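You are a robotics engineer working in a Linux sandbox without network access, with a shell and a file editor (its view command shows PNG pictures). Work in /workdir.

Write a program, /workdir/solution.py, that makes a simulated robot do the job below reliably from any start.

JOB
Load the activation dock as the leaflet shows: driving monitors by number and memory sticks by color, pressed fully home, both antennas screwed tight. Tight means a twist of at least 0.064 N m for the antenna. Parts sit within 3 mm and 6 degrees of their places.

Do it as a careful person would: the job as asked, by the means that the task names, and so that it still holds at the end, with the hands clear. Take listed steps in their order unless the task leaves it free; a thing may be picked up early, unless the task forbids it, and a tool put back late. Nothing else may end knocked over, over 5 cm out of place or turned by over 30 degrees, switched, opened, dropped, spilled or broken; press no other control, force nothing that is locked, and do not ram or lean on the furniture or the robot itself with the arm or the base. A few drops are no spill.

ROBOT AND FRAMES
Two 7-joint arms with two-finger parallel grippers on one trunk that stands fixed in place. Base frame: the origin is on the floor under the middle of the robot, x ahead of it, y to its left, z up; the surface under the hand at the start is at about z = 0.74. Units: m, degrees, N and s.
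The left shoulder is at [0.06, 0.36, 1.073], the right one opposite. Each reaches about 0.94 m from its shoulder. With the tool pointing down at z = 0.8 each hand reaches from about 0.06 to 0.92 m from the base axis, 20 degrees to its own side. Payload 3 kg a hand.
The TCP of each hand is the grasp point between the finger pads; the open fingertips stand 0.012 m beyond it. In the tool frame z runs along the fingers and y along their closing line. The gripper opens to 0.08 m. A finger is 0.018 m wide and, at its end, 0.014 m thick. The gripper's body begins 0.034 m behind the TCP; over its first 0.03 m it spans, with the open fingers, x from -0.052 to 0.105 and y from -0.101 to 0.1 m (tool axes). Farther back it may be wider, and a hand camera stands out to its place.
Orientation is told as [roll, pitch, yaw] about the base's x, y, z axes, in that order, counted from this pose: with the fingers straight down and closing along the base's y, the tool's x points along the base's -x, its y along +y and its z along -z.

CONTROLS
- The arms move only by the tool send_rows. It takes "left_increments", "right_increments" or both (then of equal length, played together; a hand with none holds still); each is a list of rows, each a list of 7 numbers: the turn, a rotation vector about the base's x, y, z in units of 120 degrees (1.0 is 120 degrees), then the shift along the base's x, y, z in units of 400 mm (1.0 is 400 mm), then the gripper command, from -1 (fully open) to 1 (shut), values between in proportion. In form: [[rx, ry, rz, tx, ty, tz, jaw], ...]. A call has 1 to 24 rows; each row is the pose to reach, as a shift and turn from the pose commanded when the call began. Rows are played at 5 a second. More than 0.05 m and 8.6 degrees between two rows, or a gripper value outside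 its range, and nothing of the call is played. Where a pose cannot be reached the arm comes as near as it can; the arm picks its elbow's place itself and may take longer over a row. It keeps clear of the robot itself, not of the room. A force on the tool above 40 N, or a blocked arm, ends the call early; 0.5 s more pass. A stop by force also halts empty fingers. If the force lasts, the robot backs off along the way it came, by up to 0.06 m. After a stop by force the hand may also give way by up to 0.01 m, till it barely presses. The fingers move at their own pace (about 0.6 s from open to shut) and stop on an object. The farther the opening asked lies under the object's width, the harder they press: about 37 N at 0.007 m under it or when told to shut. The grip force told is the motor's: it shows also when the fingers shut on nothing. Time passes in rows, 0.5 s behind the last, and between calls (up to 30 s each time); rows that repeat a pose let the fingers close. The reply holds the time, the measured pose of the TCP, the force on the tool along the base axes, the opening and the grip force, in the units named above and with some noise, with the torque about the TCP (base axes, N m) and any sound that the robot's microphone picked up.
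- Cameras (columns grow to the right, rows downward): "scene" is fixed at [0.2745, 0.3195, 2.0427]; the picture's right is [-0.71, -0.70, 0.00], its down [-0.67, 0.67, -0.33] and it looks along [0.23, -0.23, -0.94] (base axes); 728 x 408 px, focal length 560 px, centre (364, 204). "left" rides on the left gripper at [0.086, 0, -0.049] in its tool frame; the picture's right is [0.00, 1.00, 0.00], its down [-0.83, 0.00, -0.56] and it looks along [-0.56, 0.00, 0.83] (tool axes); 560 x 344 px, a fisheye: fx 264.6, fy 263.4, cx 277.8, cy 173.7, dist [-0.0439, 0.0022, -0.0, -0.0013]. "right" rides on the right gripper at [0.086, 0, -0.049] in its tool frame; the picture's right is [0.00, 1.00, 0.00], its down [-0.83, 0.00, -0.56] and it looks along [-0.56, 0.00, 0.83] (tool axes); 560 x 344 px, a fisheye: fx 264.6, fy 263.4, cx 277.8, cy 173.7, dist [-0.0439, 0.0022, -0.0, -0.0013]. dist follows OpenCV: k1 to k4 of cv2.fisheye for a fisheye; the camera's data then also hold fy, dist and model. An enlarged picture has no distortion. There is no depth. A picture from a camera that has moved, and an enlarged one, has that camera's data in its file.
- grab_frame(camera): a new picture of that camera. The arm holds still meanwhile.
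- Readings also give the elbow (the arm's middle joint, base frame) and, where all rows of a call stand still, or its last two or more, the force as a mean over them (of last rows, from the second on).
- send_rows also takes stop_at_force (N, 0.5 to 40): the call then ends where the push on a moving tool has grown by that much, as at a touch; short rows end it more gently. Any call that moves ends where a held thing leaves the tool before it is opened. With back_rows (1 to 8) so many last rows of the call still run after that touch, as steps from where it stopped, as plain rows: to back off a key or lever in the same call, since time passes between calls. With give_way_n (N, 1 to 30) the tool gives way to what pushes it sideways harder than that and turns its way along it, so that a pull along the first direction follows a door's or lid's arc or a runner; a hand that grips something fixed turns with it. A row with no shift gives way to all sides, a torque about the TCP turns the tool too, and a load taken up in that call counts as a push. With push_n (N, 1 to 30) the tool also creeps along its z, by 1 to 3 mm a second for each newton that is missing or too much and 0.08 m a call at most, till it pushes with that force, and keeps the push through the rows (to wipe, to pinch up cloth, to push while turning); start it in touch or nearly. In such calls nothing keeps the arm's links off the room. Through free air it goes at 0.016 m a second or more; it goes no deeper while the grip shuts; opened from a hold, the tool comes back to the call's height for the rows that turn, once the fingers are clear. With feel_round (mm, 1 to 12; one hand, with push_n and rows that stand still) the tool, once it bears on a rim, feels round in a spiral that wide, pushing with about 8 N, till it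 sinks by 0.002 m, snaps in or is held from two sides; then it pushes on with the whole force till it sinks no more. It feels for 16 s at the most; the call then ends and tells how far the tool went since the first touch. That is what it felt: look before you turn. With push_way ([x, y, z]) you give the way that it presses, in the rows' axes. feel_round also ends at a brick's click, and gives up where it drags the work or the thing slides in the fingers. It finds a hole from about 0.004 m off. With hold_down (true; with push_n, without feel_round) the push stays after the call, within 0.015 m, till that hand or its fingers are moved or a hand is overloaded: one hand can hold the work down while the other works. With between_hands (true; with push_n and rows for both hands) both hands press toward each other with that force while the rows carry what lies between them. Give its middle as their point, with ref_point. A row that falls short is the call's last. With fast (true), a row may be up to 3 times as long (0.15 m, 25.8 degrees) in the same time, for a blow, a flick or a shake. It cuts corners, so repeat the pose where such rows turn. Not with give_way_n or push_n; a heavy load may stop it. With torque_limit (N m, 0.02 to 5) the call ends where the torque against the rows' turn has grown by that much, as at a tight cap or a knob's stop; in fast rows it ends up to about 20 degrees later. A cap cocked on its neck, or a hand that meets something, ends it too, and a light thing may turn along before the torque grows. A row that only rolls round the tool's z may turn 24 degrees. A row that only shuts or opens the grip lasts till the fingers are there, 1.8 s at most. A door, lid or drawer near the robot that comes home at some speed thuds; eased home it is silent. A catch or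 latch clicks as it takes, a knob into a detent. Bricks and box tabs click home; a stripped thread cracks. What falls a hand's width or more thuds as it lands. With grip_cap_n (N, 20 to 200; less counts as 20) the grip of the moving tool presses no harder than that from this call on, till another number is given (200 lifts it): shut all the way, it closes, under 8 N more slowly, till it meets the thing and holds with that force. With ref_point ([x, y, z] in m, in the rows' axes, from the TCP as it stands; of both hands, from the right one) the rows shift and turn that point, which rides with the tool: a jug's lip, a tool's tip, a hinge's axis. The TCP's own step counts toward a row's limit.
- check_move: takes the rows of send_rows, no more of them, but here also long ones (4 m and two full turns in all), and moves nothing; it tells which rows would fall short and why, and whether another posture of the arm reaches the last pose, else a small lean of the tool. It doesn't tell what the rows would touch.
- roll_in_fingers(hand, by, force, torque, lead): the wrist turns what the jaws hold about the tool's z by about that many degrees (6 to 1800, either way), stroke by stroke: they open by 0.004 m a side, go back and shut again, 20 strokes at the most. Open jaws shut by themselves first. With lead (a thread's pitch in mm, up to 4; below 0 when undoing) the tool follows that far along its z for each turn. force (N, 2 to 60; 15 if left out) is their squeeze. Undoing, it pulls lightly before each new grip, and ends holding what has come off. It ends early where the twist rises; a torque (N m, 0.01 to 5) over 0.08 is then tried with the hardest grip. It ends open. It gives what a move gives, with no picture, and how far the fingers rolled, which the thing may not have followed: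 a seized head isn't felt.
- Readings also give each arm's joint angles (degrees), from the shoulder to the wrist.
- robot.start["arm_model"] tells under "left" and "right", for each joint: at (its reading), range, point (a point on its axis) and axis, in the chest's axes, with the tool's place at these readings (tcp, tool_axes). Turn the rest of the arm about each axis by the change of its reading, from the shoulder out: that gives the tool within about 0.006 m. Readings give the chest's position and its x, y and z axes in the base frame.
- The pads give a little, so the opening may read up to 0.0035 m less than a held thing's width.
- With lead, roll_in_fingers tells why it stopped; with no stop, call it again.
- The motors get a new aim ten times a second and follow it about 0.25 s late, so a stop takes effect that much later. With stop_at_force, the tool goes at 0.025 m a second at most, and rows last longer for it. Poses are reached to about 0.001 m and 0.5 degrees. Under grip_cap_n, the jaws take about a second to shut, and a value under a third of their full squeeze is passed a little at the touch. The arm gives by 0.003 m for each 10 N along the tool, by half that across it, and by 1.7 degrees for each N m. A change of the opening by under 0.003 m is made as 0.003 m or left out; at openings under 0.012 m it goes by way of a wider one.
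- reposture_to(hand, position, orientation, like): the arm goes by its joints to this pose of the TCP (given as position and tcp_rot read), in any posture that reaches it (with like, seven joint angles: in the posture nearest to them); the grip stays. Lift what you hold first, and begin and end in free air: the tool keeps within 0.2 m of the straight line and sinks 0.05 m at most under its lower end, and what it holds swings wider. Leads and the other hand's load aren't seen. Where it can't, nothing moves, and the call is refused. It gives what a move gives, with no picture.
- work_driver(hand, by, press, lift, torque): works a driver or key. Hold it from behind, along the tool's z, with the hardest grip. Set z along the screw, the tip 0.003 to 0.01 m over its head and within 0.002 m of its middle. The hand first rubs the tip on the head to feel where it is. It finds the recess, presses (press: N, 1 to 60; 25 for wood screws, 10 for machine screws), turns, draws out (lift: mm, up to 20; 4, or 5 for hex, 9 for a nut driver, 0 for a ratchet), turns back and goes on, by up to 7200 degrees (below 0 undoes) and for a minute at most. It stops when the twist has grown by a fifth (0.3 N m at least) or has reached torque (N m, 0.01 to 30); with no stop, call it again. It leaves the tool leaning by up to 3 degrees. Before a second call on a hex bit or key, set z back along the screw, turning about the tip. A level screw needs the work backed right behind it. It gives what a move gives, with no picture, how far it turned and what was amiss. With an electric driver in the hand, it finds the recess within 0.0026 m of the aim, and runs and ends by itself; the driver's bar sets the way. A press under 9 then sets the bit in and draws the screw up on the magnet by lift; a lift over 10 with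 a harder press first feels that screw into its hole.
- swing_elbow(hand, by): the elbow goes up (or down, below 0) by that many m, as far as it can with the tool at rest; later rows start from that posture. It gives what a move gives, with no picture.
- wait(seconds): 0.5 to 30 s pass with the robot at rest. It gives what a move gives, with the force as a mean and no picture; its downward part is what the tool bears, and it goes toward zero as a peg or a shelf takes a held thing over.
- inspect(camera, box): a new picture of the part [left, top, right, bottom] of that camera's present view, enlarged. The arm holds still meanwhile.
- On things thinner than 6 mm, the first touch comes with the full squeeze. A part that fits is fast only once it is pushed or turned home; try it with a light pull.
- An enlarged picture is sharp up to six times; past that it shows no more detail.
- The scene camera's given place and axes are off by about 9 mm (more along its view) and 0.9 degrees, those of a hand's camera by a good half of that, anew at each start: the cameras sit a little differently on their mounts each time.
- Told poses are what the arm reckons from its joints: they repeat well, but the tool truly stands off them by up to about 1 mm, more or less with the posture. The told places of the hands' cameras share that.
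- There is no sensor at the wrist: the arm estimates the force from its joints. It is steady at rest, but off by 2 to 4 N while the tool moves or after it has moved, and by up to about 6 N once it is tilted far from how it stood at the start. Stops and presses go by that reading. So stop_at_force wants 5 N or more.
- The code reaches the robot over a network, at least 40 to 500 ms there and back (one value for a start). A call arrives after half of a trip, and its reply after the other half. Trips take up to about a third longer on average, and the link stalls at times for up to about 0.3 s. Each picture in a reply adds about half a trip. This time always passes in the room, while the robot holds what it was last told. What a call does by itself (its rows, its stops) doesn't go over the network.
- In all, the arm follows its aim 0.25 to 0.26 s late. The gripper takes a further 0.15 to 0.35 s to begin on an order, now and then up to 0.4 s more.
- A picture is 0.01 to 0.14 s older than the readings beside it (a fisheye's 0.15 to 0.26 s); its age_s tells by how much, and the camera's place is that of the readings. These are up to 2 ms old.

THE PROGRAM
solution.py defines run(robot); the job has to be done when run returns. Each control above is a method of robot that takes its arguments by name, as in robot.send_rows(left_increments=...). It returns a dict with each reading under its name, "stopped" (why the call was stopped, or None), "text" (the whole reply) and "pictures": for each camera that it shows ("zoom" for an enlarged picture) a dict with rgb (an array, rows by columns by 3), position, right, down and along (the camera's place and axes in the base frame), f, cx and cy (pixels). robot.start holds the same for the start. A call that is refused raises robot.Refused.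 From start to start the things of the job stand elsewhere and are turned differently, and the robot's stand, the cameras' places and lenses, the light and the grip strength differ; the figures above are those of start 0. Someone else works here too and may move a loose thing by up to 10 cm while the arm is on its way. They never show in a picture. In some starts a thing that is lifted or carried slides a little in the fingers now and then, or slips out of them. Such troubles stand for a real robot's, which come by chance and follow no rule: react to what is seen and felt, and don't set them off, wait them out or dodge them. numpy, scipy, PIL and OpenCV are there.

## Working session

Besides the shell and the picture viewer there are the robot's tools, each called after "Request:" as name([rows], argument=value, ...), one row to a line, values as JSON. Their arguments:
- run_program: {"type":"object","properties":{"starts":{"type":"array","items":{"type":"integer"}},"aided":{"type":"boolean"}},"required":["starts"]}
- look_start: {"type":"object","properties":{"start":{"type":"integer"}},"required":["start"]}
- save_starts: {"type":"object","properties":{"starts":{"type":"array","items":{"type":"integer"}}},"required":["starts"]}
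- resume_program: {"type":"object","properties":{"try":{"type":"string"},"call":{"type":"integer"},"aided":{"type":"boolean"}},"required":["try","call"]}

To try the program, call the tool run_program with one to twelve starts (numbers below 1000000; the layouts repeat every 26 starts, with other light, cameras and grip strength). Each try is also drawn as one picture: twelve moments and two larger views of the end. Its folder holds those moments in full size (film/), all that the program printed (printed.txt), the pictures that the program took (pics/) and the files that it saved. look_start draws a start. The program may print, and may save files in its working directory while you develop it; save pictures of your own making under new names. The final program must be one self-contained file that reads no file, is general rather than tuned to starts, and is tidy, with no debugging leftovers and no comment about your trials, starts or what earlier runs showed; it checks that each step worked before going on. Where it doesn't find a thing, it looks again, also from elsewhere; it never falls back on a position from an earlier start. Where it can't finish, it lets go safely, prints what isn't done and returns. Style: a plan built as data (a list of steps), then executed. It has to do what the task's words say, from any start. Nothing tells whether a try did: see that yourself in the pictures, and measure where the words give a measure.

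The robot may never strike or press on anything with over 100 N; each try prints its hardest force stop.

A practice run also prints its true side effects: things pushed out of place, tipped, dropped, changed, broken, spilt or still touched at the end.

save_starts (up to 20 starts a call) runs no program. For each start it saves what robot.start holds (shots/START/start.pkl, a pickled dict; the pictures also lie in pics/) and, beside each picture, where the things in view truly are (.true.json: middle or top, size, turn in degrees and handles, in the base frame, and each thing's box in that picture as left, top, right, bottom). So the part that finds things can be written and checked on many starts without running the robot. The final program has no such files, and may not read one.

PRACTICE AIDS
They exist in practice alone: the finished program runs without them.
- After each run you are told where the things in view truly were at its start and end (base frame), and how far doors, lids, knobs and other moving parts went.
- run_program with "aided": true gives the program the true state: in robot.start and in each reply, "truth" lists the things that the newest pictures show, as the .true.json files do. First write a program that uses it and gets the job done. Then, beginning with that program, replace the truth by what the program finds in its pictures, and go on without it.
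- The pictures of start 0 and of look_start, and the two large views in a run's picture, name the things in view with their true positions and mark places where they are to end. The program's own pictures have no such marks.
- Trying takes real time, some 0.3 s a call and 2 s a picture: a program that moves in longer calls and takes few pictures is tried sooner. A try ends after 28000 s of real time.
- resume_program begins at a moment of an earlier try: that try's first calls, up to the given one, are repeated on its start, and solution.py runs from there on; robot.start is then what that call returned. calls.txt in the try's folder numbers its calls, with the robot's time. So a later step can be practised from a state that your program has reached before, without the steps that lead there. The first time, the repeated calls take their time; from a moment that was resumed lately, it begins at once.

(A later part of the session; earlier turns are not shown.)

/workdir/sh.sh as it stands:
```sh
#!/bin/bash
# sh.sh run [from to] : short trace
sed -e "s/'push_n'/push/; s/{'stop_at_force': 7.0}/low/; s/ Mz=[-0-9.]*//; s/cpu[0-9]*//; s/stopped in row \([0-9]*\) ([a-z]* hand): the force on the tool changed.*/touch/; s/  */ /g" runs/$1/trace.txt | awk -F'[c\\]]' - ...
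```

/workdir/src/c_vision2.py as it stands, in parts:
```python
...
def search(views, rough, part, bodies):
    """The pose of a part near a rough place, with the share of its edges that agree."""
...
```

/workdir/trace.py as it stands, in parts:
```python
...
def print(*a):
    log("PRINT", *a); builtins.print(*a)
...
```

Request:
run_program(starts=[1,2,3,6,7,9,12,13,20,21,23,25], aided=true)

```text
start 1: the program ran to its end; ended at 1508 s after 697 calls; force stops 0; side effects: none; picture: runs/022_start1/film.png
truly, at the start (base frame, m): driving monitor middle [0.622, -0.17, 0.752], turned -74.0 degrees; driving monitor middle [0.799, 0.162, 0.768], turned 88.0 degrees; driving monitor middle [0.757, -0.326, 0.752], turned 104.0 degrees; driving monitor middle [0.55, 0.073, 0.752], turned 15.0 degrees; driving monitor middle [0.734, 0.164, 0.768], turned -92.0 degrees; driving monitor middle [0.599, -0.275, 0.768], turned -98.0 degrees; memory stick middle [0.557, -0.325, 0.773], turned -98.0 degrees; memory stick middle [0.701, 0.221, 0.773], turned -92.0 degrees; antenna middle [0.626, -0.335, 0.778], turned -98.0 degrees; antenna middle [0.771, 0.218, 0.778], turned -92.0 degrees; plug-in holder middle [0.735, 0.186, 0.75], turned -92.0 degrees; display sign middle [0.61, -0.545, 0.76], turned -96.0 degrees; plug-in holder middle [0.596, -0.297, 0.75], turned -98.0 degrees; umbrella canopy middle [0.76, -0.53, 0.768], turned -90.0 degrees; foot ring middle [0.57, -0.685, 0.745], turned -90.0 degrees; leaflet middle [0.971, 0.016, 0.873], turned -95.0 degrees
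truly, at the end (base frame, m): driving monitor middle [0.766, 0.015, 0.782], turned -90.0 degrees; driving monitor middle [0.799, 0.162, 0.768], turned 88.0 degrees; driving monitor middle [0.766, -0.125, 0.782], turned -90.0 degrees; driving monitor middle [0.7, 0.015, 0.782], turned -90.0 degrees; driving monitor middle [0.7, -0.055, 0.782], turned -90.0 degrees; driving monitor middle [0.7, -0.125, 0.782], turned -90.0 degrees; memory stick middle [0.7, 0.073, 0.787], turned 90.0 degrees; memory stick middle [0.7, -0.183, 0.787], turned -90.0 degrees; antenna middle [0.776, -0.183, 0.807], turned -81.0 degrees; antenna middle [0.776, 0.073, 0.807], turned -68.0 degrees; display sign middle [0.61, -0.545, 0.76], turned -96.0 degrees; foot ring middle [0.57, -0.685, 0.745], turned -90.0 degrees; plug-in holder middle [0.596, -0.297, 0.75], turned -98.0 degrees; umbrella canopy middle [0.76, -0.53, 0.768], turned -90.0 degrees
there is no way to take the monitor 2
there is no way to take the monitor 2
there is no way to take the monitor 2
there is no way to take the monitor 2
the purple stick is not in the hand as it should be
Not done: monitor 2

start 2: the program ran to its end; ended at 1615 s after 677 calls; force stops 0; side effects: none; picture: runs/022_start2/film.png
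truly, at the start (base frame, m): driving monitor middle [0.515, -0.037, 0.752], turned 107.0 degrees; driving monitor middle [0.791, 0.261, 0.768], turned 92.0 degrees; driving monitor middle [0.788, 0.033, 0.752], turned 72.0 degrees; driving monitor middle [0.58, 0.229, 0.752], turned 24.0 degrees; driving monitor middle [0.726, 0.259, 0.768], turned -88.0 degrees; driving monitor middle [0.643, -0.216, 0.768], turned -87.0 degrees; memory stick middle [0.611, -0.273, 0.773], turned -87.0 degrees; memory stick middle [0.688, 0.312, 0.773], turned -88.0 degrees; antenna middle [0.681, -0.269, 0.778], turned -87.0 degrees; antenna middle [0.758, 0.315, 0.778], turned -88.0 degrees; display sign middle [0.56, -0.445, 0.76], turned -96.0 degrees; plug-in holder middle [0.645, -0.238, 0.75], turned -87.0 degrees; plug-in holder middle [0.725, 0.281, 0.75], turned -88.0 degrees; umbrella canopy middle [0.71, -0.43, 0.768], turned -90.0 degrees; foot ring middle [0.52, -0.585, 0.745], turned -90.0 degrees
truly, at the end (base frame, m): driving monitor middle [0.716, 0.115, 0.782], turned -90.0 degrees; driving monitor middle [0.716, 0.045, 0.782], turned -90.0 degrees; driving monitor middle [0.716, -0.025, 0.782], turned -90.0 degrees; driving monitor middle [0.65, 0.115, 0.782], turned -90.0 degrees; driving monitor middle [0.65, 0.045, 0.782], turned -90.0 degrees; driving monitor middle [0.65, -0.025, 0.782], turned -90.0 degrees; memory stick middle [0.65, 0.173, 0.787], turned -90.0 degrees; memory stick middle [0.65, -0.083, 0.787], turned -90.0 degrees; antenna middle [0.726, -0.083, 0.807], turned -75.0 degrees; antenna middle [0.726, 0.173, 0.807], turned -101.0 degrees; display sign middle [0.56, -0.445, 0.76], turned -96.0 degrees; foot ring middle [0.52,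 -0.585, 0.745], turned -90.0 degrees; umbrella canopy middle [0.71, -0.43, 0.768], turned -90.0 degrees; display base middle [0.67, -0.645, 0.759], turned -90.0 degrees; plug-in holder middle [0.644, -0.238, 0.75], turned -87.0 degrees
the monitor 1 is not in the hand as it should be
the monitor 1 is not in the hand as it should be
The dock is loaded.

start 3: the program ran to its end; ended at 2027 s after 1091 calls; force stops 0; side effects: none; picture: runs/022_start3/film.png
truly, at the start (base frame, m): driving monitor middle [0.649, -0.072, 0.752], turned -158.0 degrees; driving monitor middle [0.841, 0.273, 0.768], turned 86.0 degrees; driving monitor middle [0.88, -0.127, 0.752], turned -166.0 degrees; driving monitor middle [0.591, 0.263, 0.752], turned -43.0 degrees; driving monitor middle [0.776, 0.278, 0.768], turned -94.0 degrees; driving monitor middle [0.702, -0.187, 0.768], turned -119.0 degrees; memory stick middle [0.644, -0.218, 0.773], turned -119.0 degrees; memory stick middle [0.745, 0.335, 0.773], turned -94.0 degrees; antenna middle [0.705, -0.252, 0.778], turned -119.0 degrees; antenna middle [0.815, 0.33, 0.778], turned -94.0 degrees; plug-in holder middle [0.691, -0.206, 0.75], turned -119.0 degrees; display sign middle [0.66, -0.445, 0.76], turned -96.0 degrees; umbrella canopy middle [0.81, -0.43, 0.768], turned -90.0 degrees; foot ring middle [0.62, -0.585, 0.745], turned -90.0 degrees; plug-in holder middle [0.778, 0.299, 0.75], turned -94.0 degrees
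truly, at the end (base frame, m): driving monitor middle [0.816, 0.115, 0.782], turned -90.0 degrees; driving monitor middle [0.816, 0.045, 0.782], turned -90.0 degrees; driving monitor middle [0.816, -0.025, 0.782], turned -89.0 degrees; driving monitor middle [0.75, 0.115, 0.782], turned -90.0 degrees; driving monitor middle [0.75, 0.045, 0.782], turned -90.0 degrees; driving monitor middle [0.75, -0.025, 0.782], turned -90.0 degrees; memory stick middle [0.75, 0.173, 0.787], turned -89.0 degrees; memory stick middle [0.75, -0.083, 0.787], turned -90.0 degrees; antenna middle [0.826, -0.083, 0.807], turned -51.0 degrees; antenna middle [0.826, 0.173, 0.807], turned -115.0 degrees; foot ring middle [0.62, -0.585, 0.745], turned -90.0 degrees; display sign middle [0.66, -0.445, 0.76], turned -96.0 degrees
the purple stick has moved
send_rows was refused: row 1 steps farther than a row can; nothing moved
send_rows was refused: row 1 steps farther than a row can; nothing moved
send_rows was refused: row 1 steps farther than a row can; nothing moved
send_rows was refused: row 1 steps farther than a row can; nothing moved
send_rows was refused: row 1 steps farther than a row can; nothing moved
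send_rows was refused: row 1 steps farther than a row can; nothing moved
send_rows was refused: row 1 steps farther than a row can; nothing moved
send_rows was refused: row 1 steps farther than a row can; nothing moved
send_rows was refused: row 1 steps farther than a row can; nothing moved
send_rows was refused: row 1 steps farther than a row can; nothing moved
send_rows was refused: row 1 steps farther than a row can; nothing moved
send_rows was refused: row 1 steps farther than a row can; nothing moved
send_rows was refused: row 1 steps farther than a row can; nothing moved
send_rows was refused: row 1 steps farther than a row can; nothing moved
send_rows was refused: row 1 steps farther than a row can; nothing moved
Not done: pink stick

start 6: the program ran to its end; ended at 1561 s after 702 calls; force stops 0; side effects: none; picture: runs/022_start6/film.png
truly, at the start (base frame, m): driving monitor middle [0.471, -0.105, 0.752], turned -76.0 degrees; driving monitor middle [0.797, 0.201, 0.752], turned -143.0 degrees; driving monitor middle [0.677, -0.126, 0.76], turned 0.0 degrees; driving monitor middle [0.501, 0.097, 0.752], turned 164.0 degrees; driving monitor middle [0.606, 0.276, 0.768], turned -96.0 degrees; driving monitor middle [0.607, -0.213, 0.768], turned -95.0 degrees; memory stick middle [0.568, -0.264, 0.773], turned -95.0 degrees; memory stick middle [0.577, 0.334, 0.773], turned -96.0 degrees; antenna middle [0.637, -0.27, 0.778], turned -95.0 degrees; antenna middle [0.647, 0.326, 0.778], turned -96.0 degrees; plug-in holder middle [0.605, -0.234, 0.75], turned -95.0 degrees; display sign middle [0.51, -0.445, 0.76], turned -96.0 degrees; umbrella canopy middle [0.66, -0.43, 0.768], turned -90.0 degrees; plug-in holder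 middle [0.608, 0.297, 0.75], turned -96.0 degrees; foot ring middle [0.47, -0.585, 0.745], turned -90.0 degrees
truly, at the end (base frame, m): driving monitor middle [0.666, 0.115, 0.782], turned -90.0 degrees; driving monitor middle [0.666, 0.045, 0.782], turned -90.0 degrees; driving monitor middle [0.666, -0.025, 0.782], turned -90.0 degrees; driving monitor middle [0.6, 0.115, 0.782], turned -90.0 degrees; driving monitor middle [0.6, 0.045, 0.782], turned -90.0 degrees; driving monitor middle [0.6, -0.025, 0.782], turned -90.0 degrees; memory stick middle [0.6, 0.173, 0.787], turned -90.0 degrees; memory stick middle [0.6, -0.083, 0.787], turned -90.0 degrees; antenna middle [0.676, -0.083, 0.807], turned -73.0 degrees; antenna middle [0.676, 0.173, 0.807], turned -114.0 degrees; display sign middle [0.51, -0.445, 0.76], turned -96.0 degrees; foot ring middle [0.47, -0.585, 0.745], turned -90.0 degrees; umbrella canopy middle [0.66, -0.43, 0.768], turned -90.0 degrees; display base middle [0.62, -0.645, 0.759], turned -90.0 degrees; plug-in holder middle [0.608, 0.297, 0.75], turned -96.0 degrees; plug-in holder middle [0.605, -0.234, 0.75], turned -95.0 degrees
the left arm fell short by 88 mm and 17 degrees (stopped in row 8 (left hand): the held thing left the tool; the commanded pose is now the measured one)
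the right arm fell short by 214 mm and 111 degrees (stopped in row 4 (right hand): the held thing left the tool; the commanded pose is now the measured one)
the monitor 3 has moved
The dock is loaded.

start 7: the program ran to its end; ended at 4783 s after 2012 calls; force stops 1, the hardest at 40 N; side effects: none; picture: runs/022_start7/film.png
truly, at the start (base frame, m): driving monitor middle [0.619, 0.007, 0.752], turned 45.0 degrees; driving monitor middle [0.899, 0.272, 0.752], turned 172.0 degrees; driving monitor middle [0.861, -0.113, 0.752], turned 14.0 degrees; driving monitor middle [0.554, 0.137, 0.752], turned -5.0 degrees; driving monitor middle [0.691, 0.27, 0.768], turned -94.0 degrees; driving monitor middle [0.693, -0.201, 0.768], turned -106.0 degrees; memory stick middle [0.644, -0.244, 0.773], turned -106.0 degrees; memory stick middle [0.66, 0.327, 0.773], turned -94.0 degrees; antenna middle [0.712, -0.263, 0.778], turned -106.0 degrees; antenna middle [0.73, 0.323, 0.778], turned -94.0 degrees; plug-in holder middle [0.687, -0.222, 0.75], turned -106.0 degrees; plug-in holder middle [0.693, 0.292, 0.75], turned -94.0 degrees; display sign middle [0.61, -0.445, 0.76], turned -96.0 degrees; umbrella canopy middle [0.76, -0.43, 0.768], turned -90.0 degrees
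truly, at the end (base frame, m): driving monitor middle [0.538, 0.109, 0.752], turned 30.0 degrees; driving monitor middle [0.899, 0.272, 0.752], turned 172.0 degrees; driving monitor middle [0.765, -0.024, 0.79], turned -91.0 degrees; driving monitor middle [0.553, 0.154, 0.752], turned -35.0 degrees; driving monitor middle [0.691, 0.27, 0.768], turned -94.0 degrees; driving monitor middle [0.697, -0.026, 0.791], turned -92.0 degrees; memory stick middle [0.695, 0.173, 0.778], turned -99.0 degrees; memory stick middle [0.66, 0.327, 0.773], turned -94.0 degrees; antenna middle [0.787, -0.076, 0.805], turned -70.0 degrees; antenna middle [0.73, 0.323, 0.778], turned -94.0 degrees; display sign middle [0.61, -0.445, 0.76], turned -96.0 degrees; foot ring middle [0.57, -0.585, 0.745], turned -90.0 degrees; umbrella canopy middle [0.76, -0.43, 0.768], turned -90.0 degrees; plug-in holder middle [0.693, 0.292, 0.75], turned -94.0 degrees; display base middle [0.72, -0.645, 0.759], turned -90.0 degrees
the hand met something on its way down to the monitor 1
the monitor 1 is not where it was
the hand met something on its way down to the monitor 1
the monitor 1 is not where it was
the monitor 2 has moved
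the monitor 2 has moved
the monitor 2 has moved
the monitor 2 is not where it was
the monitor 2 has moved
the monitor 2 is not where it was
the monitor 2 has moved
there is no way to take the monitor 2
there is no way to take the monitor 2
the monitor 3 was missed
the monitor 3 has moved
the monitor 3 is not where it was
the monitor 3 does not go in
the monitor 3 was missed
the monitor 3 has moved
the monitor 3 has moved
the monitor 3 was missed
the monitor 3 has moved
the monitor 3 has moved
the monitor 3 is not where it was
the monitor 4 was not found
the monitor 4 was not found
the monitor 4 was not found
the monitor 4 was not found
the monitor 5 was not found
the monitor 5 was not found
the monitor 5 was not found
the monitor 5 was not found
the monitor 6 is not where it was
the monitor 6 does not go in
the monitor 6 does not go in
the monitor 6 does not go in
the monitor 6 does not go in
the monitor 6 has moved
the monitor 6 is not where it was
the monitor 6 does not go in
the monitor 6 does not go in
the monitor 6 has moved
the monitor 6 is not where it was
the monitor 6 does not go in
the monitor 6 was missed
the monitor 6 was missed
the purple stick does not go in
the purple stick does not go in
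there is no way to take the purple stick
there is no way to take the purple stick
there is no way to take the purple stick
the purple stick is not where it was
the left arm fell short by 13 mm and 3 degrees (stopped in row 10 (left hand): the force on the tool passed its limit at 40 N (the readings are from after the stop); the commanded pose is now the measured one)
there is no way to take the pink stick
the pink stick is out of reach
the pink stick is out of reach
there is no way to take the pink stick
the left antenna is out of reach
there is no way to take the left antenna
there is no way to take the left antenna
the left antenna is not where it was
Not done: monitor 1, monitor 2, monitor 3, monitor 4, monitor 5, monitor 6, purple stick, pink stick, left antenna

start 9: the program ran to its end; ended at 1409 s after 864 calls; force stops 0; side effects: none; picture: runs/022_start9/film.png
truly, at the start (base frame, m): driving monitor middle [0.549, 0.048, 0.752], turned -33.0 degrees; driving monitor middle [0.839, 0.299, 0.768], turned 82.0 degrees; driving monitor middle [0.724, -0.134, 0.768], turned -90.0 degrees; driving monitor middle [0.538, 0.152, 0.752], turned 22.0 degrees; driving monitor middle [0.774, 0.309, 0.768], turned -98.0 degrees; driving monitor middle [0.659, -0.133, 0.768], turned -91.0 degrees; memory stick middle [0.624, -0.188, 0.773], turned -91.0 degrees; memory stick middle [0.748, 0.368, 0.773], turned -98.0 degrees; antenna middle [0.694, -0.189, 0.778], turned -91.0 degrees; antenna middle [0.817, 0.358, 0.778], turned -98.0 degrees; plug-in holder middle [0.659, -0.155, 0.75], turned -91.0 degrees; display sign middle [0.61, -0.395, 0.76], turned -96.0 degrees; umbrella canopy middle [0.76, -0.38, 0.768], turned -90.0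 degrees; plug-in holder middle [0.778, 0.331, 0.75], turned -98.0 degrees; foot ring middle [0.57, -0.535, 0.745], turned -90.0 degrees
truly, at the end (base frame, m): driving monitor middle [0.766, 0.165, 0.782], turned -90.0 degrees; driving monitor middle [0.767, 0.095, 0.782], turned -90.0 degrees; driving monitor middle [0.766, 0.025, 0.782], turned -90.0 degrees; driving monitor middle [0.537, 0.154, 0.752], turned 19.0 degrees; driving monitor middle [0.7, 0.095, 0.782], turned -90.0 degrees; driving monitor middle [0.7, 0.024, 0.783], turned -90.0 degrees; memory stick middle [0.7, 0.223, 0.787], turned -90.0 degrees; memory stick middle [0.673, -0.026, 0.778], turned 65.0 degrees; antenna middle [0.776, -0.033, 0.811], turned -47.0 degrees; antenna middle [0.776, 0.223, 0.807], turned -102.0 degrees; plug-in holder middle [0.659, -0.155, 0.75], turned -90.0 degrees; umbrella canopy middle [0.76, -0.38, 0.768], turned -90.0 degrees; leaflet middle [1.029, 0.09, 0.873], turned -93.0 degrees; display sign middle [0.61, -0.395, 0.76], turned -96.0 degrees; plug-in holder middle [0.777, 0.331, 0.75], turned -98.0 degrees
nd 109 degrees (out of reach)
send_rows was refused: row 1 steps farther than a row can; nothing moved
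send_rows was refused: row 3 steps farther than a row can; nothing moved
send_rows was refused: row 3 steps farther than a row can; nothing moved
send_rows was refused: row 3 steps farther than a row can; nothing moved
send_rows was refused: row 3 steps farther than a row can; nothing moved
send_rows was refused: row 3 steps farther than a row can; nothing moved
send_rows was refused: row 3 steps farther than a row can; nothing moved
send_rows was refused: row 3 steps farther than a row can; nothing moved
send_rows was refused: row 3 steps farther than a row can; nothing moved
send_rows was refused: row 3 steps farther than a row can; nothing moved
send_rows was refused: row 3 steps farther than a row can; nothing moved
send_rows was refused: row 3 steps farther than a row can; nothing moved
send_rows was refused: row 3 steps farther than a row can; nothing moved
send_rows was refused: row 3 steps farther than a row can; nothing moved
send_rows was refused: row 3 steps farther than a row can; nothing moved
send_rows was refused: row 3 steps farther than a row can; nothing moved
send_rows was refused: row 4 steps farther than a row can; nothing moved
send_rows was refused: row 4 steps farther than a row can; nothing moved
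send_rows was refused: row 4 steps farther than a row can; nothing moved
send_rows was refused: row 4 steps farther than a row can; nothing moved
send_rows was refused: row 4 steps farther than a row can; nothing moved
send_rows was refused: row 4 steps farther than a row can; nothing moved
send_rows was refused: row 4 steps farther than a row can; nothing moved
send_rows was refused: row 4 steps farther than a row can; nothing moved
send_rows was refused: row 4 steps farther than a row can; nothing moved
send_rows was refused: row 4 steps farther than a row can; nothing moved
send_rows was refused: row 4 steps farther than a row can; nothing moved
send_rows was refused: row 4 steps farther than a row can; nothing moved
send_rows was refused: row 4 steps farther than a row can; nothing moved
send_rows was refused: row 4 steps farther than a row can; nothing moved
send_rows was refused: row 4 steps farther than a row can; nothing moved
send_rows was refused: row 4 steps farther than a row can; nothing moved
send_rows was refused: row 4 steps farther than a row can; nothing moved
Not done: monitor 4, pink stick, left antenna, right antenna

start 12: the program ran to its end; ended at 2451 s after 1262 calls; force stops 0; side effects: none; picture: runs/022_start12/film.png
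truly, at the start (base frame, m): driving monitor middle [0.606, 0.046, 0.752], turned -21.0 degrees; driving monitor middle [0.897, 0.367, 0.752], turned 154.0 degrees; driving monitor middle [0.821, -0.055, 0.768], turned -98.0 degrees; driving monitor middle [0.613, 0.251, 0.752], turned 46.0 degrees; driving monitor middle [0.697, 0.372, 0.768], turned -83.0 degrees; driving monitor middle [0.757, -0.046, 0.768], turned -98.0 degrees; memory stick middle [0.714, -0.095, 0.773], turned -98.0 degrees; memory stick middle [0.656, 0.422, 0.773], turned -83.0 degrees; antenna middle [0.784, -0.105, 0.778], turned -98.0 degrees; antenna middle [0.725, 0.431, 0.778], turned -83.0 degrees; plug-in holder middle [0.694, 0.394, 0.75], turned -83.0 degrees; foot ring middle [0.62, -0.485, 0.745], turned -90.0 degrees; display car middle [0.64, -0.755, 0.755], turned -82.0 degrees; display house middle [0.73, -0.72, 0.763], turned -75.0 degrees
truly, at the end (base frame, m): driving monitor middle [0.816, 0.215, 0.782], turned -90.0 degrees; driving monitor middle [0.816, 0.145, 0.782], turned -90.0 degrees; driving monitor middle [0.816, 0.075, 0.782], turned -90.0 degrees; driving monitor middle [0.75, 0.215, 0.782], turned -91.0 degrees; driving monitor middle [0.75, 0.145, 0.782], turned -90.0 degrees; driving monitor middle [0.75, 0.075, 0.782], turned -90.0 degrees; memory stick middle [0.75, 0.273, 0.787], turned -90.0 degrees; memory stick middle [0.767, -0.07, 0.764], turned 6.0 degrees; antenna middle [0.826, 0.017, 0.807], turned -55.0 degrees; antenna middle [0.826, 0.273, 0.807], turned -95.0 degrees; foot ring middle [0.62, -0.485, 0.745], turned -90.0 degrees; display sign middle [0.66, -0.345, 0.76], turned -96.0 degrees; plug-in holder middle [0.695, 0.394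, 0.75], turned -83.0 degrees; display car middle [0.64, -0.755, 0.755], turned -82.0 degrees; display base middle [0.77, -0.545, 0.759], turned -90.0 degrees
the left arm fell short by 107 mm and 3 degrees (stopped in row 7 (left hand): the held thing left the tool; the commanded pose is now the measured one)
the pink stick is not where it was
there is no way to take the pink stick
there is no way to take the pink stick
there is no way to take the pink stick
Not done: pink stick

start 13: the program ran to its end; ended at 1215 s after 911 calls; force stops 2, the hardest at 49 N; side effects: none; picture: runs/022_start13/film.png
truly, at the start (base frame, m): driving monitor middle [0.491, -0.202, 0.752], turned -15.0 degrees; driving monitor middle [0.812, 0.23, 0.752], turned -44.0 degrees; driving monitor middle [0.749, -0.285, 0.768], turned -109.0 degrees; driving monitor middle [0.477, 0.102, 0.76], turned -8.0 degrees; driving monitor middle [0.6, 0.232, 0.768], turned -93.0 degrees; driving monitor middle [0.688, -0.264, 0.768], turned -109.0 degrees; memory stick middle [0.636, -0.304, 0.773], turned -109.0 degrees; memory stick middle [0.568, 0.289, 0.773], turned -93.0 degrees; antenna middle [0.702, -0.327, 0.778], turned -109.0 degrees; antenna middle [0.638, 0.285, 0.778], turned -93.0 degrees; display sign middle [0.51, -0.495, 0.76], turned -96.0 degrees; umbrella canopy middle [0.66, -0.48, 0.768], turned -90.0 degrees; plug-in holder middle [0.602, 0.254, 0.75], turned -93.0 degrees; plug-in holder middle [0.68, -0.284, 0.75], turned -109.0 degrees; foot ring middle [0.47, -0.635, 0.745], turned -90.0 degrees
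truly, at the end (base frame, m): driving monitor middle [0.666, 0.065, 0.782], turned -90.0 degrees; driving monitor middle [0.48, 0.0, 0.76], turned -10.0 degrees; driving monitor middle [0.749, -0.285, 0.768], turned -109.0 degrees; driving monitor middle [0.48, 0.161, 0.752], turned -5.0 degrees; driving monitor middle [0.6, 0.232, 0.768], turned -93.0 degrees; driving monitor middle [0.688, -0.264, 0.768], turned -109.0 degrees; memory stick middle [0.636, -0.304, 0.773], turned -109.0 degrees; memory stick middle [0.568, 0.289, 0.773], turned -93.0 degrees; antenna middle [0.702, -0.327, 0.778], turned -109.0 degrees; antenna middle [0.638, 0.285, 0.778], turned -93.0 degrees; plug-in holder middle [0.602, 0.254, 0.75], turned -93.0 degrees; display sign middle [0.51, -0.495, 0.76], turned -96.0 degrees; foot ring middle [0.47, -0.635, 0.745], turned -90.0 degrees; umbrella canopy middle [0.66, -0.48, 0.768], turned -90.0 degrees; display base middle [0.62, -0.695, 0.759], turned -90.0 degrees; plug-in holder middle [0.68, -0.284, 0.75], turned -109.0 degrees
reach)
the left arm fell short by 113 mm and 30 degrees (out of reach)
the left arm fell short by 111 mm and 29 degrees (out of reach)
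the left arm fell short by 110 mm and 29 degrees (out of reach)
the left arm fell short by 109 mm and 29 degrees (out of reach)
the left arm fell short by 267 mm and 47 degrees (out of reach)
the left arm fell short by 252 mm and 46 degrees (out of reach)
the left arm fell short by 236 mm and 44 degrees (out of reach)
the left arm fell short by 223 mm and 43 degrees (out of reach)
the left arm fell short by 213 mm and 42 degrees (out of reach)
the left arm fell short by 202 mm and 40 degrees (out of reach)
the left arm fell short by 191 mm and 39 degrees (out of reach)
the left arm fell short by 182 mm and 37 degrees (out of reach)
the left arm fell short by 173 mm and 36 degrees (out of reach)
the left arm fell short by 165 mm and 35 degrees (out of reach)
the left arm fell short by 157 mm and 33 degrees (out of reach)
the left arm fell short by 150 mm and 32 degrees (out of reach)
the left arm fell short by 143 mm and 31 degrees (out of reach)
the left arm fell short by 137 mm and 31 degrees (out of reach)
the left arm fell short by 132 mm and 29 degrees (out of reach)
the left arm fell short by 128 mm and 29 degrees (out of reach)
the left arm fell short by 402 mm and 43 degrees (out of reach)
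the left arm fell short by 381 mm and 41 degrees (out of reach)
the left arm fell short by 297 mm and 13 degrees (out of reach)
the left arm fell short by 254 mm and 11 degrees (out of reach)
the left arm fell short by 224 mm and 10 degrees (out of reach)
the left arm fell short by 203 mm and 10 degrees (out of reach)
the left arm fell short by 185 mm and 9 degrees (out of reach)
the left arm fell short by 172 mm and 9 degrees (out of reach)
the left arm fell short by 161 mm and 9 degrees (out of reach)
the left arm fell short by 151 mm and 9 degrees (out of reach)
the left arm fell short by 178 mm and 40 degrees (out of reach)
the left arm fell short by 142 mm and 9 degrees (out of reach)
the left arm fell short by 169 mm and 40 degrees (out of reach)
the left arm fell short by 166 mm and 39 degrees (out of reach)
the left arm fell short by 165 mm and 39 degrees (out of reach)
the left arm fell short by 162 mm and 39 degrees (out of reach)
the left arm fell short by 357 mm and 43 degrees (out of reach)
Not done: monitor 1, monitor 2, monitor 3, monitor 4, monitor 5, monitor 6, purple stick, pink stick, left antenna, right antenna

start 20: the program ran to its end; ended at 1552 s after 883 calls; force stops 0; side effects: none; picture: runs/022_start20/film.png
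truly, at the start (base frame, m): driving monitor middle [0.552, -0.018, 0.752], turned 58.0 degrees; driving monitor middle [0.842, 0.207, 0.752], turned 121.0 degrees; driving monitor middle [0.832, -0.237, 0.752], turned -136.0 degrees; driving monitor middle [0.576, 0.117, 0.752], turned -167.0 degrees; driving monitor middle [0.79, 0.194, 0.752], turned 72.0 degrees; driving monitor middle [0.64, -0.238, 0.768], turned -106.0 degrees; memory stick middle [0.591, -0.281, 0.773], turned -106.0 degrees; memory stick middle [0.64, 0.274, 0.773], turned -92.0 degrees; antenna middle [0.658, -0.301, 0.778], turned -106.0 degrees; antenna middle [0.71, 0.272, 0.778], turned -92.0 degrees; plug-in holder middle [0.634, -0.259, 0.75], turned -106.0 degrees; display sign middle [0.61, -0.495, 0.76], turned -96.0 degrees; plug-in holder middle [0.674, 0.24, 0.75], turned -92.0 degrees; umbrella canopy middle [0.76, -0.48, 0.768], turned -90.0 degrees; foot ring middle [0.57, -0.635, 0.745], turned -90.0 degrees
truly, at the end (base frame, m): driving monitor middle [0.766, 0.065, 0.782], turned -90.0 degrees; driving monitor middle [0.766, -0.005, 0.782], turned -90.0 degrees; driving monitor middle [0.766, -0.075, 0.782], turned -90.0 degrees; driving monitor middle [0.564, 0.032, 0.76], turned 119.0 degrees; driving monitor middle [0.7, -0.005, 0.782], turned -90.0 degrees; driving monitor middle [0.7, -0.075, 0.782], turned -90.0 degrees; memory stick middle [0.691, 0.128, 0.778], turned 90.0 degrees; memory stick middle [0.641, 0.274, 0.773], turned -92.0 degrees; antenna middle [0.776, -0.133, 0.807], turned -104.0 degrees; antenna middle [0.71, 0.272, 0.778], turned -92.0 degrees; display sign middle [0.61, -0.495, 0.76], turned -96.0 degrees; foot ring middle [0.57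, -0.635, 0.745], turned -90.0 degrees; plug-in holder middle [0.634, -0.259, 0.75], turned -106.0 degrees; umbrella canopy middle [0.76, -0.48, 0.768], turned -90.0 degrees; display base middle [0.72, -0.695, 0.759], turned -90.0 degrees
 left arm fell short by 76 mm and 43 degrees (out of reach)
the left arm fell short by 76 mm and 43 degrees (out of reach)
the left arm fell short by 76 mm and 43 degrees (out of reach)
the left arm fell short by 76 mm and 43 degrees (out of reach)
the left arm fell short by 76 mm and 43 degrees (out of reach)
the left arm fell short by 76 mm and 43 degrees (out of reach)
the left arm fell short by 76 mm and 43 degrees (out of reach)
the left arm fell short by 76 mm and 43 degrees (out of reach)
the left arm fell short by 76 mm and 43 degrees (out of reach)
the left arm fell short by 76 mm and 43 degrees (out of reach)
there is no way to take the pink stick
the left arm fell short by 82 mm and 1 degrees (out of reach)
there is no way to take the pink stick
the left arm fell short by 18 mm and 16 degrees (out of reach)
there is no way to take the pink stick
the left arm fell short by 20 mm and 17 degrees (out of reach)
there is no way to take the pink stick
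the left arm fell short by 18 mm and 15 degrees (out of reach)
there is no way to take the pink stick
there is no way to take the left antenna
the left arm fell short by 20 mm and 18 degrees (out of reach)
the left arm fell short by 344 mm and 114 degrees (out of reach)
the left arm fell short by 342 mm and 113 degrees (out of reach)
the left arm fell short by 341 mm and 112 degrees (out of reach)
the left arm fell short by 338 mm and 112 degrees (out of reach)
the left arm fell short by 337 mm and 111 degrees (out of reach)
the left arm fell short by 335 mm and 110 degrees (out of reach)
the left arm fell short by 332 mm and 109 degrees (out of reach)
the left arm fell short by 330 mm and 108 degrees (out of reach)
the left arm fell short by 328 mm and 107 degrees (out of reach)
the left arm fell short by 327 mm and 107 degrees (out of reach)
the left arm fell short by 325 mm and 106 degrees (out of reach)
the left arm fell short by 323 mm and 105 degrees (out of reach)
the left arm fell short by 321 mm and 104 degrees (out of reach)
the left arm fell short by 319 mm and 104 degrees (out of reach)
there is no way to take the purple stick
the left arm fell short by 19 mm and 17 degrees (out of reach)
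there is no way to take the purple stick
the left arm fell short by 18 mm and 15 degrees (out of reach)
there is no way to take the purple stick
the left arm fell short by 19 mm and 17 degrees (out of reach)
there is no way to take the purple stick
Not done: monitor 4, purple stick, pink stick, left antenna

start 21: the program ran to its end; ended at 1305 s after 603 calls; force stops 0; side effects: none; picture: runs/022_start21/film.png
truly, at the start (base frame, m): driving monitor middle [0.514, -0.111, 0.752], turned -2.0 degrees; driving monitor middle [0.773, 0.128, 0.755], turned -89.0 degrees; driving monitor middle [0.745, -0.245, 0.768], turned -95.0 degrees; driving monitor middle [0.518, 0.112, 0.752], turned 34.0 degrees; driving monitor middle [0.664, 0.207, 0.768], turned -93.0 degrees; driving monitor middle [0.681, -0.239, 0.768], turned -95.0 degrees; memory stick middle [0.641, -0.291, 0.773], turned -95.0 degrees; memory stick middle [0.632, 0.264, 0.773], turned -93.0 degrees; antenna middle [0.711, -0.297, 0.778], turned -95.0 degrees; antenna middle [0.702, 0.26, 0.778], turned -93.0 degrees; plug-in holder middle [0.679, -0.261, 0.75], turned -95.0 degrees; display sign middle [0.56, -0.495, 0.76], turned -96.0 degrees; plug-in holder middle [0.665, 0.229, 0.75], turned -93.0 degrees; umbrella canopy middle [0.71, -0.48, 0.768], turned -90.0 degrees
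truly, at the end (base frame, m): driving monitor middle [0.716, 0.065, 0.782], turned -90.0 degrees; driving monitor middle [0.716, -0.005, 0.782], turned -90.0 degrees; driving monitor middle [0.716, -0.075, 0.782], turned -90.0 degrees; driving monitor middle [0.65, 0.065, 0.782], turned -90.0 degrees; driving monitor middle [0.65, -0.005, 0.782], turned -90.0 degrees; driving monitor middle [0.65, -0.075, 0.782], turned -90.0 degrees; memory stick middle [0.65, 0.123, 0.787], turned -90.0 degrees; memory stick middle [0.65, -0.133, 0.787], turned -91.0 degrees; antenna middle [0.726, -0.133, 0.807], turned -84.0 degrees; antenna middle [0.726, 0.123, 0.807], turned -115.0 degrees; display sign middle [0.56, -0.495, 0.76], turned -96.0 degrees; foot ring middle [0.52, -0.635, 0.745], turned -90.0 degrees; umbrella canopy middle [0.71, -0.48, 0.768], turned -90.0 degrees; display base middle [0.67, -0.695, 0.759], turned -90.0 degrees; plug-in holder middle [0.679, -0.261, 0.75], turned -95.0 degrees
the monitor 2 is not in the hand as it should be
the monitor 4 is not in the hand as it should be
The dock is loaded.

start 23: the program ran to its end; ended at 1720 s after 803 calls; force stops 0; side effects: dd stick on the floor; picture: runs/022_start23/film.png
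truly, at the start (base frame, m): driving monitor middle [0.549, -0.098, 0.752], turned -80.0 degrees; driving monitor middle [0.779, 0.283, 0.752], turned 123.0 degrees; driving monitor middle [0.836, -0.191, 0.768], turned -95.0 degrees; driving monitor middle [0.57, 0.109, 0.76], turned -177.0 degrees; driving monitor middle [0.663, 0.284, 0.768], turned -90.0 degrees; driving monitor middle [0.628, -0.013, 0.76], turned 17.0 degrees; memory stick middle [0.731, -0.237, 0.773], turned -95.0 degrees; memory stick middle [0.628, 0.339, 0.773], turned -90.0 degrees; antenna middle [0.801, -0.243, 0.778], turned -95.0 degrees; antenna middle [0.698, 0.339, 0.778], turned -90.0 degrees; display sign middle [0.61, -0.445, 0.76], turned -96.0 degrees; plug-in holder middle [0.769, -0.207, 0.75], turned -95.0 degrees
truly, at the end (base frame, m): driving monitor middle [0.766, 0.115, 0.782], turned -90.0 degrees; driving monitor middle [0.766, 0.045, 0.782], turned -90.0 degrees; driving monitor middle [0.766, -0.025, 0.782], turned -90.0 degrees; driving monitor middle [0.7, 0.115, 0.782], turned -90.0 degrees; driving monitor middle [0.7, 0.045, 0.782], turned -90.0 degrees; driving monitor middle [0.7, -0.025, 0.782], turned -91.0 degrees; memory stick middle [0.7, 0.173, 0.787], turned -91.0 degrees; memory stick middle [0.674, 0.571, 0.004], turned 31.0 degrees; antenna middle [0.776, -0.083, 0.807], turned -52.0 degrees; antenna middle [0.776, 0.173, 0.807], turned -113.0 degrees; foot ring middle [0.57, -0.585, 0.745], turned -90.0 degrees; display sign middle [0.61, -0.445, 0.76], turned -96.0 degrees; plug-in holder middle [0.662, 0.306, 0.75], turned -90.0 degrees; display base middle [0.72, -0.645, 0.759], turned -90.0 degrees; umbrella canopy middle [0.76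, -0.43, 0.768], turned -90.0 degrees
the monitor 3 is not in the hand as it should be
the monitor 5 is out of reach
the left arm fell short by 60 mm and 87 degrees (stopped in row 5 (left hand): the held thing left the tool; the commanded pose is now the measured one)
send_rows was refused: row 1 steps farther than a row can; nothing moved
send_rows was refused: row 1 steps farther than a row can; nothing moved
send_rows was refused: row 1 steps farther than a row can; nothing moved
send_rows was refused: row 1 steps farther than a row can; nothing moved
send_rows was refused: row 1 steps farther than a row can; nothing moved
send_rows was refused: row 1 steps farther than a row can; nothing moved
send_rows was refused: row 1 steps farther than a row can; nothing moved
send_rows was refused: row 1 steps farther than a row can; nothing moved
send_rows was refused: row 1 steps farther than a row can; nothing moved
send_rows was refused: row 1 steps farther than a row can; nothing moved
send_rows was refused: row 1 steps farther than a row can; nothing moved
send_rows was refused: row 1 steps farther than a row can; nothing moved
send_rows was refused: row 1 steps farther than a row can; nothing moved
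send_rows was refused: row 1 steps farther than a row can; nothing moved
send_rows was refused: row 1 steps farther than a row can; nothing moved
the pink stick is not in the hand as it should be
the pink stick is not where it was
the pink stick is not where it was
the pink stick is not where it was
the pink stick is not where it was
the left antenna is not where it was
Not done: purple stick, pink stick

start 25: the program ran to its end; ended at 1262 s after 617 calls; force stops 0; side effects: none; picture: runs/022_start25/film.png
truly, at the start (base frame, m): driving monitor middle [0.529, -0.045, 0.753], turned 71.0 degrees; driving monitor middle [0.614, 0.21, 0.76], turned 175.0 degrees; driving monitor middle [0.749, -0.17, 0.752], turned 126.0 degrees; driving monitor middle [0.461, 0.178, 0.752], turned 69.0 degrees; driving monitor middle [0.637, 0.284, 0.768], turned -93.0 degrees; driving monitor middle [0.605, -0.147, 0.768], turned -88.0 degrees; memory stick middle [0.572, -0.204, 0.773], turned -88.0 degrees; memory stick middle [0.605, 0.341, 0.773], turned -93.0 degrees; antenna middle [0.641, -0.201, 0.778], turned -88.0 degrees; antenna middle [0.674, 0.338, 0.778], turned -93.0 degrees; plug-in holder middle [0.638, 0.306, 0.75], turned -93.0 degrees; plug-in holder middle [0.605, -0.169, 0.75], turned -88.0 degrees; display sign middle [0.51, -0.445, 0.76], turned -96.0 degrees; umbrella canopy middle [0.66, -0.43, 0.768], turned -90.0 degrees; leaflet middle [0.927, 0.017, 0.873], turned -81.0 degrees
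truly, at the end (base frame, m): driving monitor middle [0.666, 0.115, 0.783], turned -90.0 degrees; driving monitor middle [0.666, 0.045, 0.782], turned -90.0 degrees; driving monitor middle [0.666, -0.025, 0.782], turned -90.0 degrees; driving monitor middle [0.6, 0.115, 0.782], turned -90.0 degrees; driving monitor middle [0.6, 0.045, 0.782], turned -90.0 degrees; driving monitor middle [0.6, -0.025, 0.782], turned -90.0 degrees; memory stick middle [0.6, 0.173, 0.787], turned -90.0 degrees; memory stick middle [0.6, -0.083, 0.787], turned -90.0 degrees; antenna middle [0.676, -0.083, 0.807], turned -80.0 degrees; antenna middle [0.676, 0.173, 0.807], turned -104.0 degrees; display sign middle [0.51, -0.445, 0.76], turned -96.0 degrees; foot ring middle [0.47, -0.585, 0.745], turned -90.0 degrees; umbrella canopy middle [0.66, -0.43, 0.768], turned -90.0 degrees; display base middle [0.62, -0.645, 0.759], turned -90.0 degrees; plug-in holder middle [0.638, 0.306, 0.75], turned -93.0 degrees; display house middle [0.58, -0.82, 0.763], turned -75.0 degrees
the monitor 4 is not in the hand as it should be
The dock is loaded.
```

```bash
cd /workdir; echo "== 7"; W=330 ./sh.sh 022_start7 0 75; echo "== 1"; W=230 ./sh.sh 022_start1 | grep -E "monitor 2|check" | head -12
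```

```text
== 7
[53 c37] calibrate [739.9 39.4 774. ] -85.0 shift [ 6.5 -6.3 -0.2] 
[53 c37] survey fix4 monitor 1:[626, 2, 750]l90 monitor 2:None monitor 3:[869, -119, 751]l87 monitor 4:None monitor 5:None monitor 6:[700, -207, 767]l0 ple stick:[651, -250, 771]l2 ink stick:None t antenna:[982, -88, 794]l68 t antenna:[719, -270, 771]l0 
[94 c42] examine monitor 1 r a=0.75 [625.9 1.6 753.1] err=[ 6.9 -5.4 1.1] tilt=90.0/90 misfit=[179. -28.9 100.2] 
[94 c43] choose r c=5.6 w=40/54 pick=[45.3 0. ] place=[30. 0.] goal=[543.7 102.6 752. ] at=[ 0. -3. 0.] 
[109 c48] r low p=[625.2 2.2 757.4] ang=[44.7 0. -0.1] F=[-2.3 -1.5 1.1] w=54.0 touch
[115 c52] grip a=0.63 d=[0.6 0.3 1.1] [-0. 1.8 0. ] w=39.7 err=[ 6.1 -6.3 1.4] tilt=89.8/90 nominal err=[ 6.7 -6.2 2.4] tilt=89.8/90
[121 c57] r low p=[544.3 103. 757.7] ang=[30.2 -1.6 0.2] F=[-1.7 -0.5 0.8] w=39.7 touch
[134 c64] examine monitor 1 r a=0.85 [544.6 103.2 753. ] err=[ 6.6 -5.8 1. ] tilt=90.0/90 misfit=[222.3 -29. 106.7] 
[134 c65] choose r c=4.2 w=46/60 pick=[120.1 -32. ] place=[150. 58.] goal=[567.1 64.5 760. ] at=[ 0. -6. 8.5] 
[144 c72] r low p=[549.6 96. 772.5] ang=[120.2 -32.2 -0.4] F=[-1.5 1.3 1.7] w=59.7 touch
[144 c72] PRINT the hand met something on its way down to the monitor 1
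== 1
[49 c37] survey fix4 monitor 1:[622, -169, 751]l90 monitor 2:[798, 163, 768]l0 monitor 3:[757, -326, 750]l90 monitor 4:[549, 73, 752]l90 monitor 5:[734, 165, 767]l0 monitor 6:[598, -275, 768]l0 ple stick:[556, -325, 772]l0 ink sti
[213 c121] examine monitor 2 l a=0.99 [798. 162.5 767.8] err=[-1. 0.5 -0.2] tilt=0.0/0 misfit=[219.2 -14.2 177.9] 
[213 c122] check left hand would fall short: row 7, 8, 9, 10, 11, 12, 13, 14, 15, 16, 17, 18 (row 7: the arm is stretched; short by 0.016 m and 13.0 degrees; another posture of the arm reaches the last pose)
[213 c122] PRINT there is no way to take the monitor 2
[262 c152] survey fix4 monitor 2:[798, 163, 768]l1 monitor 3:[757, -326, 750]l89 monitor 4:[549, 73, 752]l90 monitor 5:[734, 165, 767]l2 monitor 6:[598, -275, 767]l0 ple stick:[556, -325, 771]l0 ink stick:[700, 222, 771]l0 t anten
[298 c157] examine monitor 2 l a=1.00 [797.9 162.6 767.8] err=[-1.1 0.6 -0.2] tilt=0.0/0 misfit=[219.3 -14.2 177.9] 
[298 c158] check left hand would fall short: row 7, 8, 9, 10, 11, 12, 13, 14, 15, 16, 17, 18 (row 7: the arm is stretched; short by 0.016 m and 13.0 degrees; another posture of the arm reaches the last pose)
[298 c158] PRINT there is no way to take the monitor 2
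[346 c187] survey fix4 monitor 2:[798, 163, 767]l1 monitor 3:[757, -326, 750]l90 monitor 4:[549, 73, 752]l88 monitor 5:[734, 165, 767]l0 monitor 6:[598, -275, 768]l0 ple stick:[557, -324, 772]l0 ink stick:[700, 222, 771]l0 t anten
[386 c192] examine monitor 2 l a=0.98 [797.9 162.4 767.9] err=[-1.1 0.4 -0.1] tilt=0.0/0 misfit=[219.1 -14.1 178. ] 
[386 c193] check left hand would fall short: row 7, 8, 9, 10, 11, 12, 13, 14, 15, 16, 17, 18 (row 7: the arm is stretched; short by 0.014 m and 12.0 degrees; another posture of the arm reaches the last pose)
[386 c193] PRINT there is no way to take the monitor 2
```

```bash
cd /workdir && for s in 1 2 3 6 9 12 13 20 21 23 25; do echo "== $s"; ./sh.sh 022_start$s | grep -E "^\S+ \S+ grip" | python3 -c "
import sys,re
for l in sys.stdin:
    m=re.search(r'(c\d+)\] grip a=(\S+) d=\[(.*?)\] \[(.*?)\] w=(\S+) err=\[(.*?)\] tilt=(\S+) nominal err=\[(.*?)\] tilt=(\S+)',l)
    if not m: print(l.strip()); continue
    d,e,n=[max(abs(float(x)) for x in m[k].split()) for k in (3,6,8)]
    t=[float(x) for x in m[9].split('/')]
    if d>1.5 or e>1.6 or n>1.6 or abs(t[0]-t[1])>1.6 or float(m[2])<0.6: print(l.strip())
"; done
```

```text
== 1
[100 c53] grip a=0.86 d=[-0.3 0.1 0.1] [-0. 0. 0.] w=46.1 err=[-0.8 1.7 0.2] tilt=90.0/90 nominal err=[-1. 1.4 0.3] tilt=90.0/90
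[600 c300] grip a=0.85 d=[-0.2 0. -0.3] [ 0. -0. 0.] w=24.0 err=[-1. 2. 0.4] tilt=0.3/1 nominal err=[-1. 1.8 0.1] tilt=0.3/1
[1260 c623] grip a=0.86 d=[0.3 0.2 0.3] [-0. 0. -0.] w=13.0 err=[-1. 1.7 -0.3] tilt=0.3/1 nominal err=[-0.7 1.8 0. ] tilt=0.3/1
== 2
[728 c350] grip a=0.99 d=[-5.3 0. 3.5] [-0. -0. 0.] w=46.1 err=[-0.1 -0.3 -4.4] tilt=0.2/1 nominal err=[-0.2 -0.2 1.9] tilt=0.2/1
== 3
[341 c188] grip a=1.00 d=[0.3 0. 0.4] [-0. -0. 0.] w=46.0 err=[-0.2 -0. -2.1] tilt=0.0/0 nominal err=[-0.7 0.2 -2.1] tilt=0.0/0
== 6
[803 c413] grip a=0.68 d=[ 0.1 -0.1 0.6] [ 0. -0. -0.] w=24.2 err=[ 0.9 -0.6 1.5] tilt=0.0/0 nominal err=[ 0.8 -0.5 2.1] tilt=0.0/0
[1077 c572] grip a=0.91 d=[-0.7 0.2 -0.8] [-0. -0. -0.] w=12.9 err=[-0.7 -1.7 -1. ] tilt=0.1/0 nominal err=[-0.7 -1. -1.8] tilt=0.1/0
== 9
[235 c116] grip a=0.56 d=[0.2 0. 0.4] [ 0. -0. -0.] w=45.9 err=[0.9 0.7 0.2] tilt=0.0/0 nominal err=[0.7 0.7 0.5] tilt=0.0/0
[284 c148] grip a=0.49 d=[-0.9 0.1 5.2] [-0. 0. 0.] w=45.3 err=[ 0.2 0.2 -0.7] tilt=0.3/0 nominal err=[1.1 0.3 4.5] tilt=0.3/0
[532 c325] grip a=0.84 d=[-0. 0.1 0.4] [-0. 0. 0.] w=23.9 err=[ 0.7 -0.2 1.3] tilt=0.1/0 nominal err=[ 0.6 -0.2 1.7] tilt=0.1/0
[633 c387] grip a=0.71 d=[-0.1 0. -0.5] [-0. -1.3 -0. ] w=23.9 err=[ 0.5 -2.5 0.6] tilt=1.1/0 nominal err=[ 0.5 -2.5 0.1] tilt=0.2/0
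[685 c420] grip a=0.96 d=[ 0.3 -0. 0.4] [-0. -0. -0.] w=9.0 err=[ 0.9 -0.3 1.4] tilt=0.3/0 nominal err=[ 0.9 -0.4 1.9] tilt=0.3/0
[802 c494] grip a=0.43 d=[ 0. 0.1 -0. ] [-0. 0. 0.] w=9.0 err=[ 0.4 -0.3 -0.4] tilt=0.0/5 nominal err=[ 0.3 -0.3 -0.4] tilt=0.0/5
[858 c528] grip a=0.66 d=[-0.1 -0. 0.1] [ 0. -0. -0.] w=18.6 err=[ -1.7 1. -11.9] tilt=0.3/179 nominal err=[ -1.8 1. -11.9] tilt=0.3/179
[923 c564] grip a=0.90 d=[0.4 0. 0.4] [ 0. 0. -0.] w=13.0 nominal
[1130 c621] grip a=0.93 d=[ 0.7 -0.2 0.8] [-0. 0. 0.] w=13.0 nominal
== 12
[158 c76] grip a=0.43 d=[-0.1 -0.2 0. ] [-0. -0. 0.] w=46.1 err=[-0.3 1.1 0.7] tilt=0.2/1 nominal err=[-0.2 0.9 0.7] tilt=0.2/1
[1084 c593] grip a=0.73 d=[-0.1 -0.1 -0.1] [ 0. 0. -0.] w=9.0 err=[-0.4 -0.1 0.5] tilt=0.4/6 nominal err=[-0.3 0. 0.4] tilt=0.4/6
[1099 c602] grip a=0.73 d=[0. 0.1 0.1] [-0. 0. 0.] w=9.0 err=[-0.9 -0.5 -0.3] tilt=0.1/6 nominal err=[-1. -0.5 -0.2] tilt=0.1/6
[1112 c609] grip a=0.71 d=[-0.1 -0. -0.2] [ 0. -0. -0.] w=9.0 err=[-1. 0.1 -0.7] tilt=0.3/6 nominal err=[-1. 0.2 -0.9] tilt=0.3/6
[1615 c801] grip a=0.98 d=[-0.3 -0. -0.6] [ 0. -0. -0.] w=12.5 err=[0. 1.9 0.1] tilt=0.1/0 nominal err=[ 0.1 1.9 -0.5] tilt=0.1/0
== 13
== 20
[519 c301] grip a=0.47 d=[-5.1 0. 3.1] [ 0. -0. -0.] w=46.1 err=[ 0.5 0.7 -4.8] tilt=0.2/0 nominal err=[-0.1 0.4 1.1] tilt=0.2/0
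[716 c442] grip a=0.68 d=[-0.1 0. 0.3] [-0. -0. 0.] w=23.9 err=[ 0.3 -0.2 1.4] tilt=0.2/0 nominal err=[ 0.3 -0.3 1.8] tilt=0.2/0
[1161 c730] grip a=0.80 d=[ 0.1 -0.2 -0.1] [0. 0. 0.] w=13.0 err=[ 1.7 1.1 -0.8] tilt=0.1/1 nominal err=[ 1.6 1.3 -0.9] tilt=0.1/1
[1408 c808] grip a=0.47 d=[-0. 0.2 2.1] [ -0. -26.6 -0. ] w=19.1 err=[ 4.7 -0.8 4.9] tilt=26.6/6 nominal err=[ 4.7 -0.6 6.9] tilt=0.1/6
== 21
[256 c132] grip a=0.87 d=[0.1 0.1 0.9] [ 0. -0. -0.] w=45.7 err=[-1. 1.3 0.5] tilt=0.3/2 nominal err=[-1.7 0.9 0.9] tilt=0.3/2
[301 c156] grip a=0.89 d=[-0.2 -0.1 -0.1] [-0. -0. -0.] w=24.0 err=[-1.3 1.8 -0.3] tilt=0.1/0 nominal err=[-1.4 1.5 -0.4] tilt=0.1/0
[415 c225] grip a=0.75 d=[ 0. -0. 0.5] [-0. 0. 0.] w=46.0 err=[-0.7 1.9 0.6] tilt=90.2/90 nominal err=[-0.7 1.9 1.1] tilt=90.2/90
[508 c276] grip a=0.67 d=[0.5 0. 0.7] [-0. -0. 0.] w=46.0 err=[-1. 1.3 -1.1] tilt=0.4/0 nominal err=[-1.4 2.1 -1.2] tilt=0.4/0
[602 c333] grip a=0.58 d=[-0.6 0.1 -0.5] [0. 0. 0.] w=24.0 err=[-0.2 1.1 0.2] tilt=0.0/0 nominal err=[-0.3 1.7 -0.3] tilt=0.0/0
[778 c433] grip a=0.94 d=[-0.1 0.1 -0. ] [-0. 0. 0.] w=9.0 err=[-0.5 1.6 -0.4] tilt=0.1/0 nominal err=[-0.6 1.7 -0.4] tilt=0.1/0
[841 c467] grip a=0.74 d=[0.2 0.3 0. ] [ 0. 0. -0.] w=12.9 err=[-1.9 0.3 -0.4] tilt=0.3/0 nominal err=[-2.1 0.5 -0.4] tilt=0.3/0
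== 23
[767 c419] grip a=0.41 d=[0.2 0.1 0.4] [ 0. -0. 0.] w=8.9 err=[ 0.2 -0.7 1.6] tilt=0.2/1 nominal err=[ 0.1 -1. 1.8] tilt=0.2/1
== 25
[198 c107] grip a=0.82 d=[-0.2 0.1 -0.2] [-0. -0. 0.] w=24.0 err=[ 0.4 -0.3 0.5] tilt=0.2/2 nominal err=[ 0.2 -0.1 0.3] tilt=0.2/2
[601 c356] grip a=0.87 d=[ 0.2 0.1 -0.2] [ 0. -0. 0.] w=24.0 err=[-0.2 -1.8 -0.6] tilt=0.1/0 nominal err=[-0.2 -2. -0.8] tilt=0.1/0
[1000 c534] grip a=0.51 d=[-0.7 -0.1 -0.6] [-0. -0. -0.] w=13.0 err=[ 0.4 -1.6 0.9] tilt=0.4/2 nominal err=[ 0.7 -2.2 0.3] tilt=0.4/2
```

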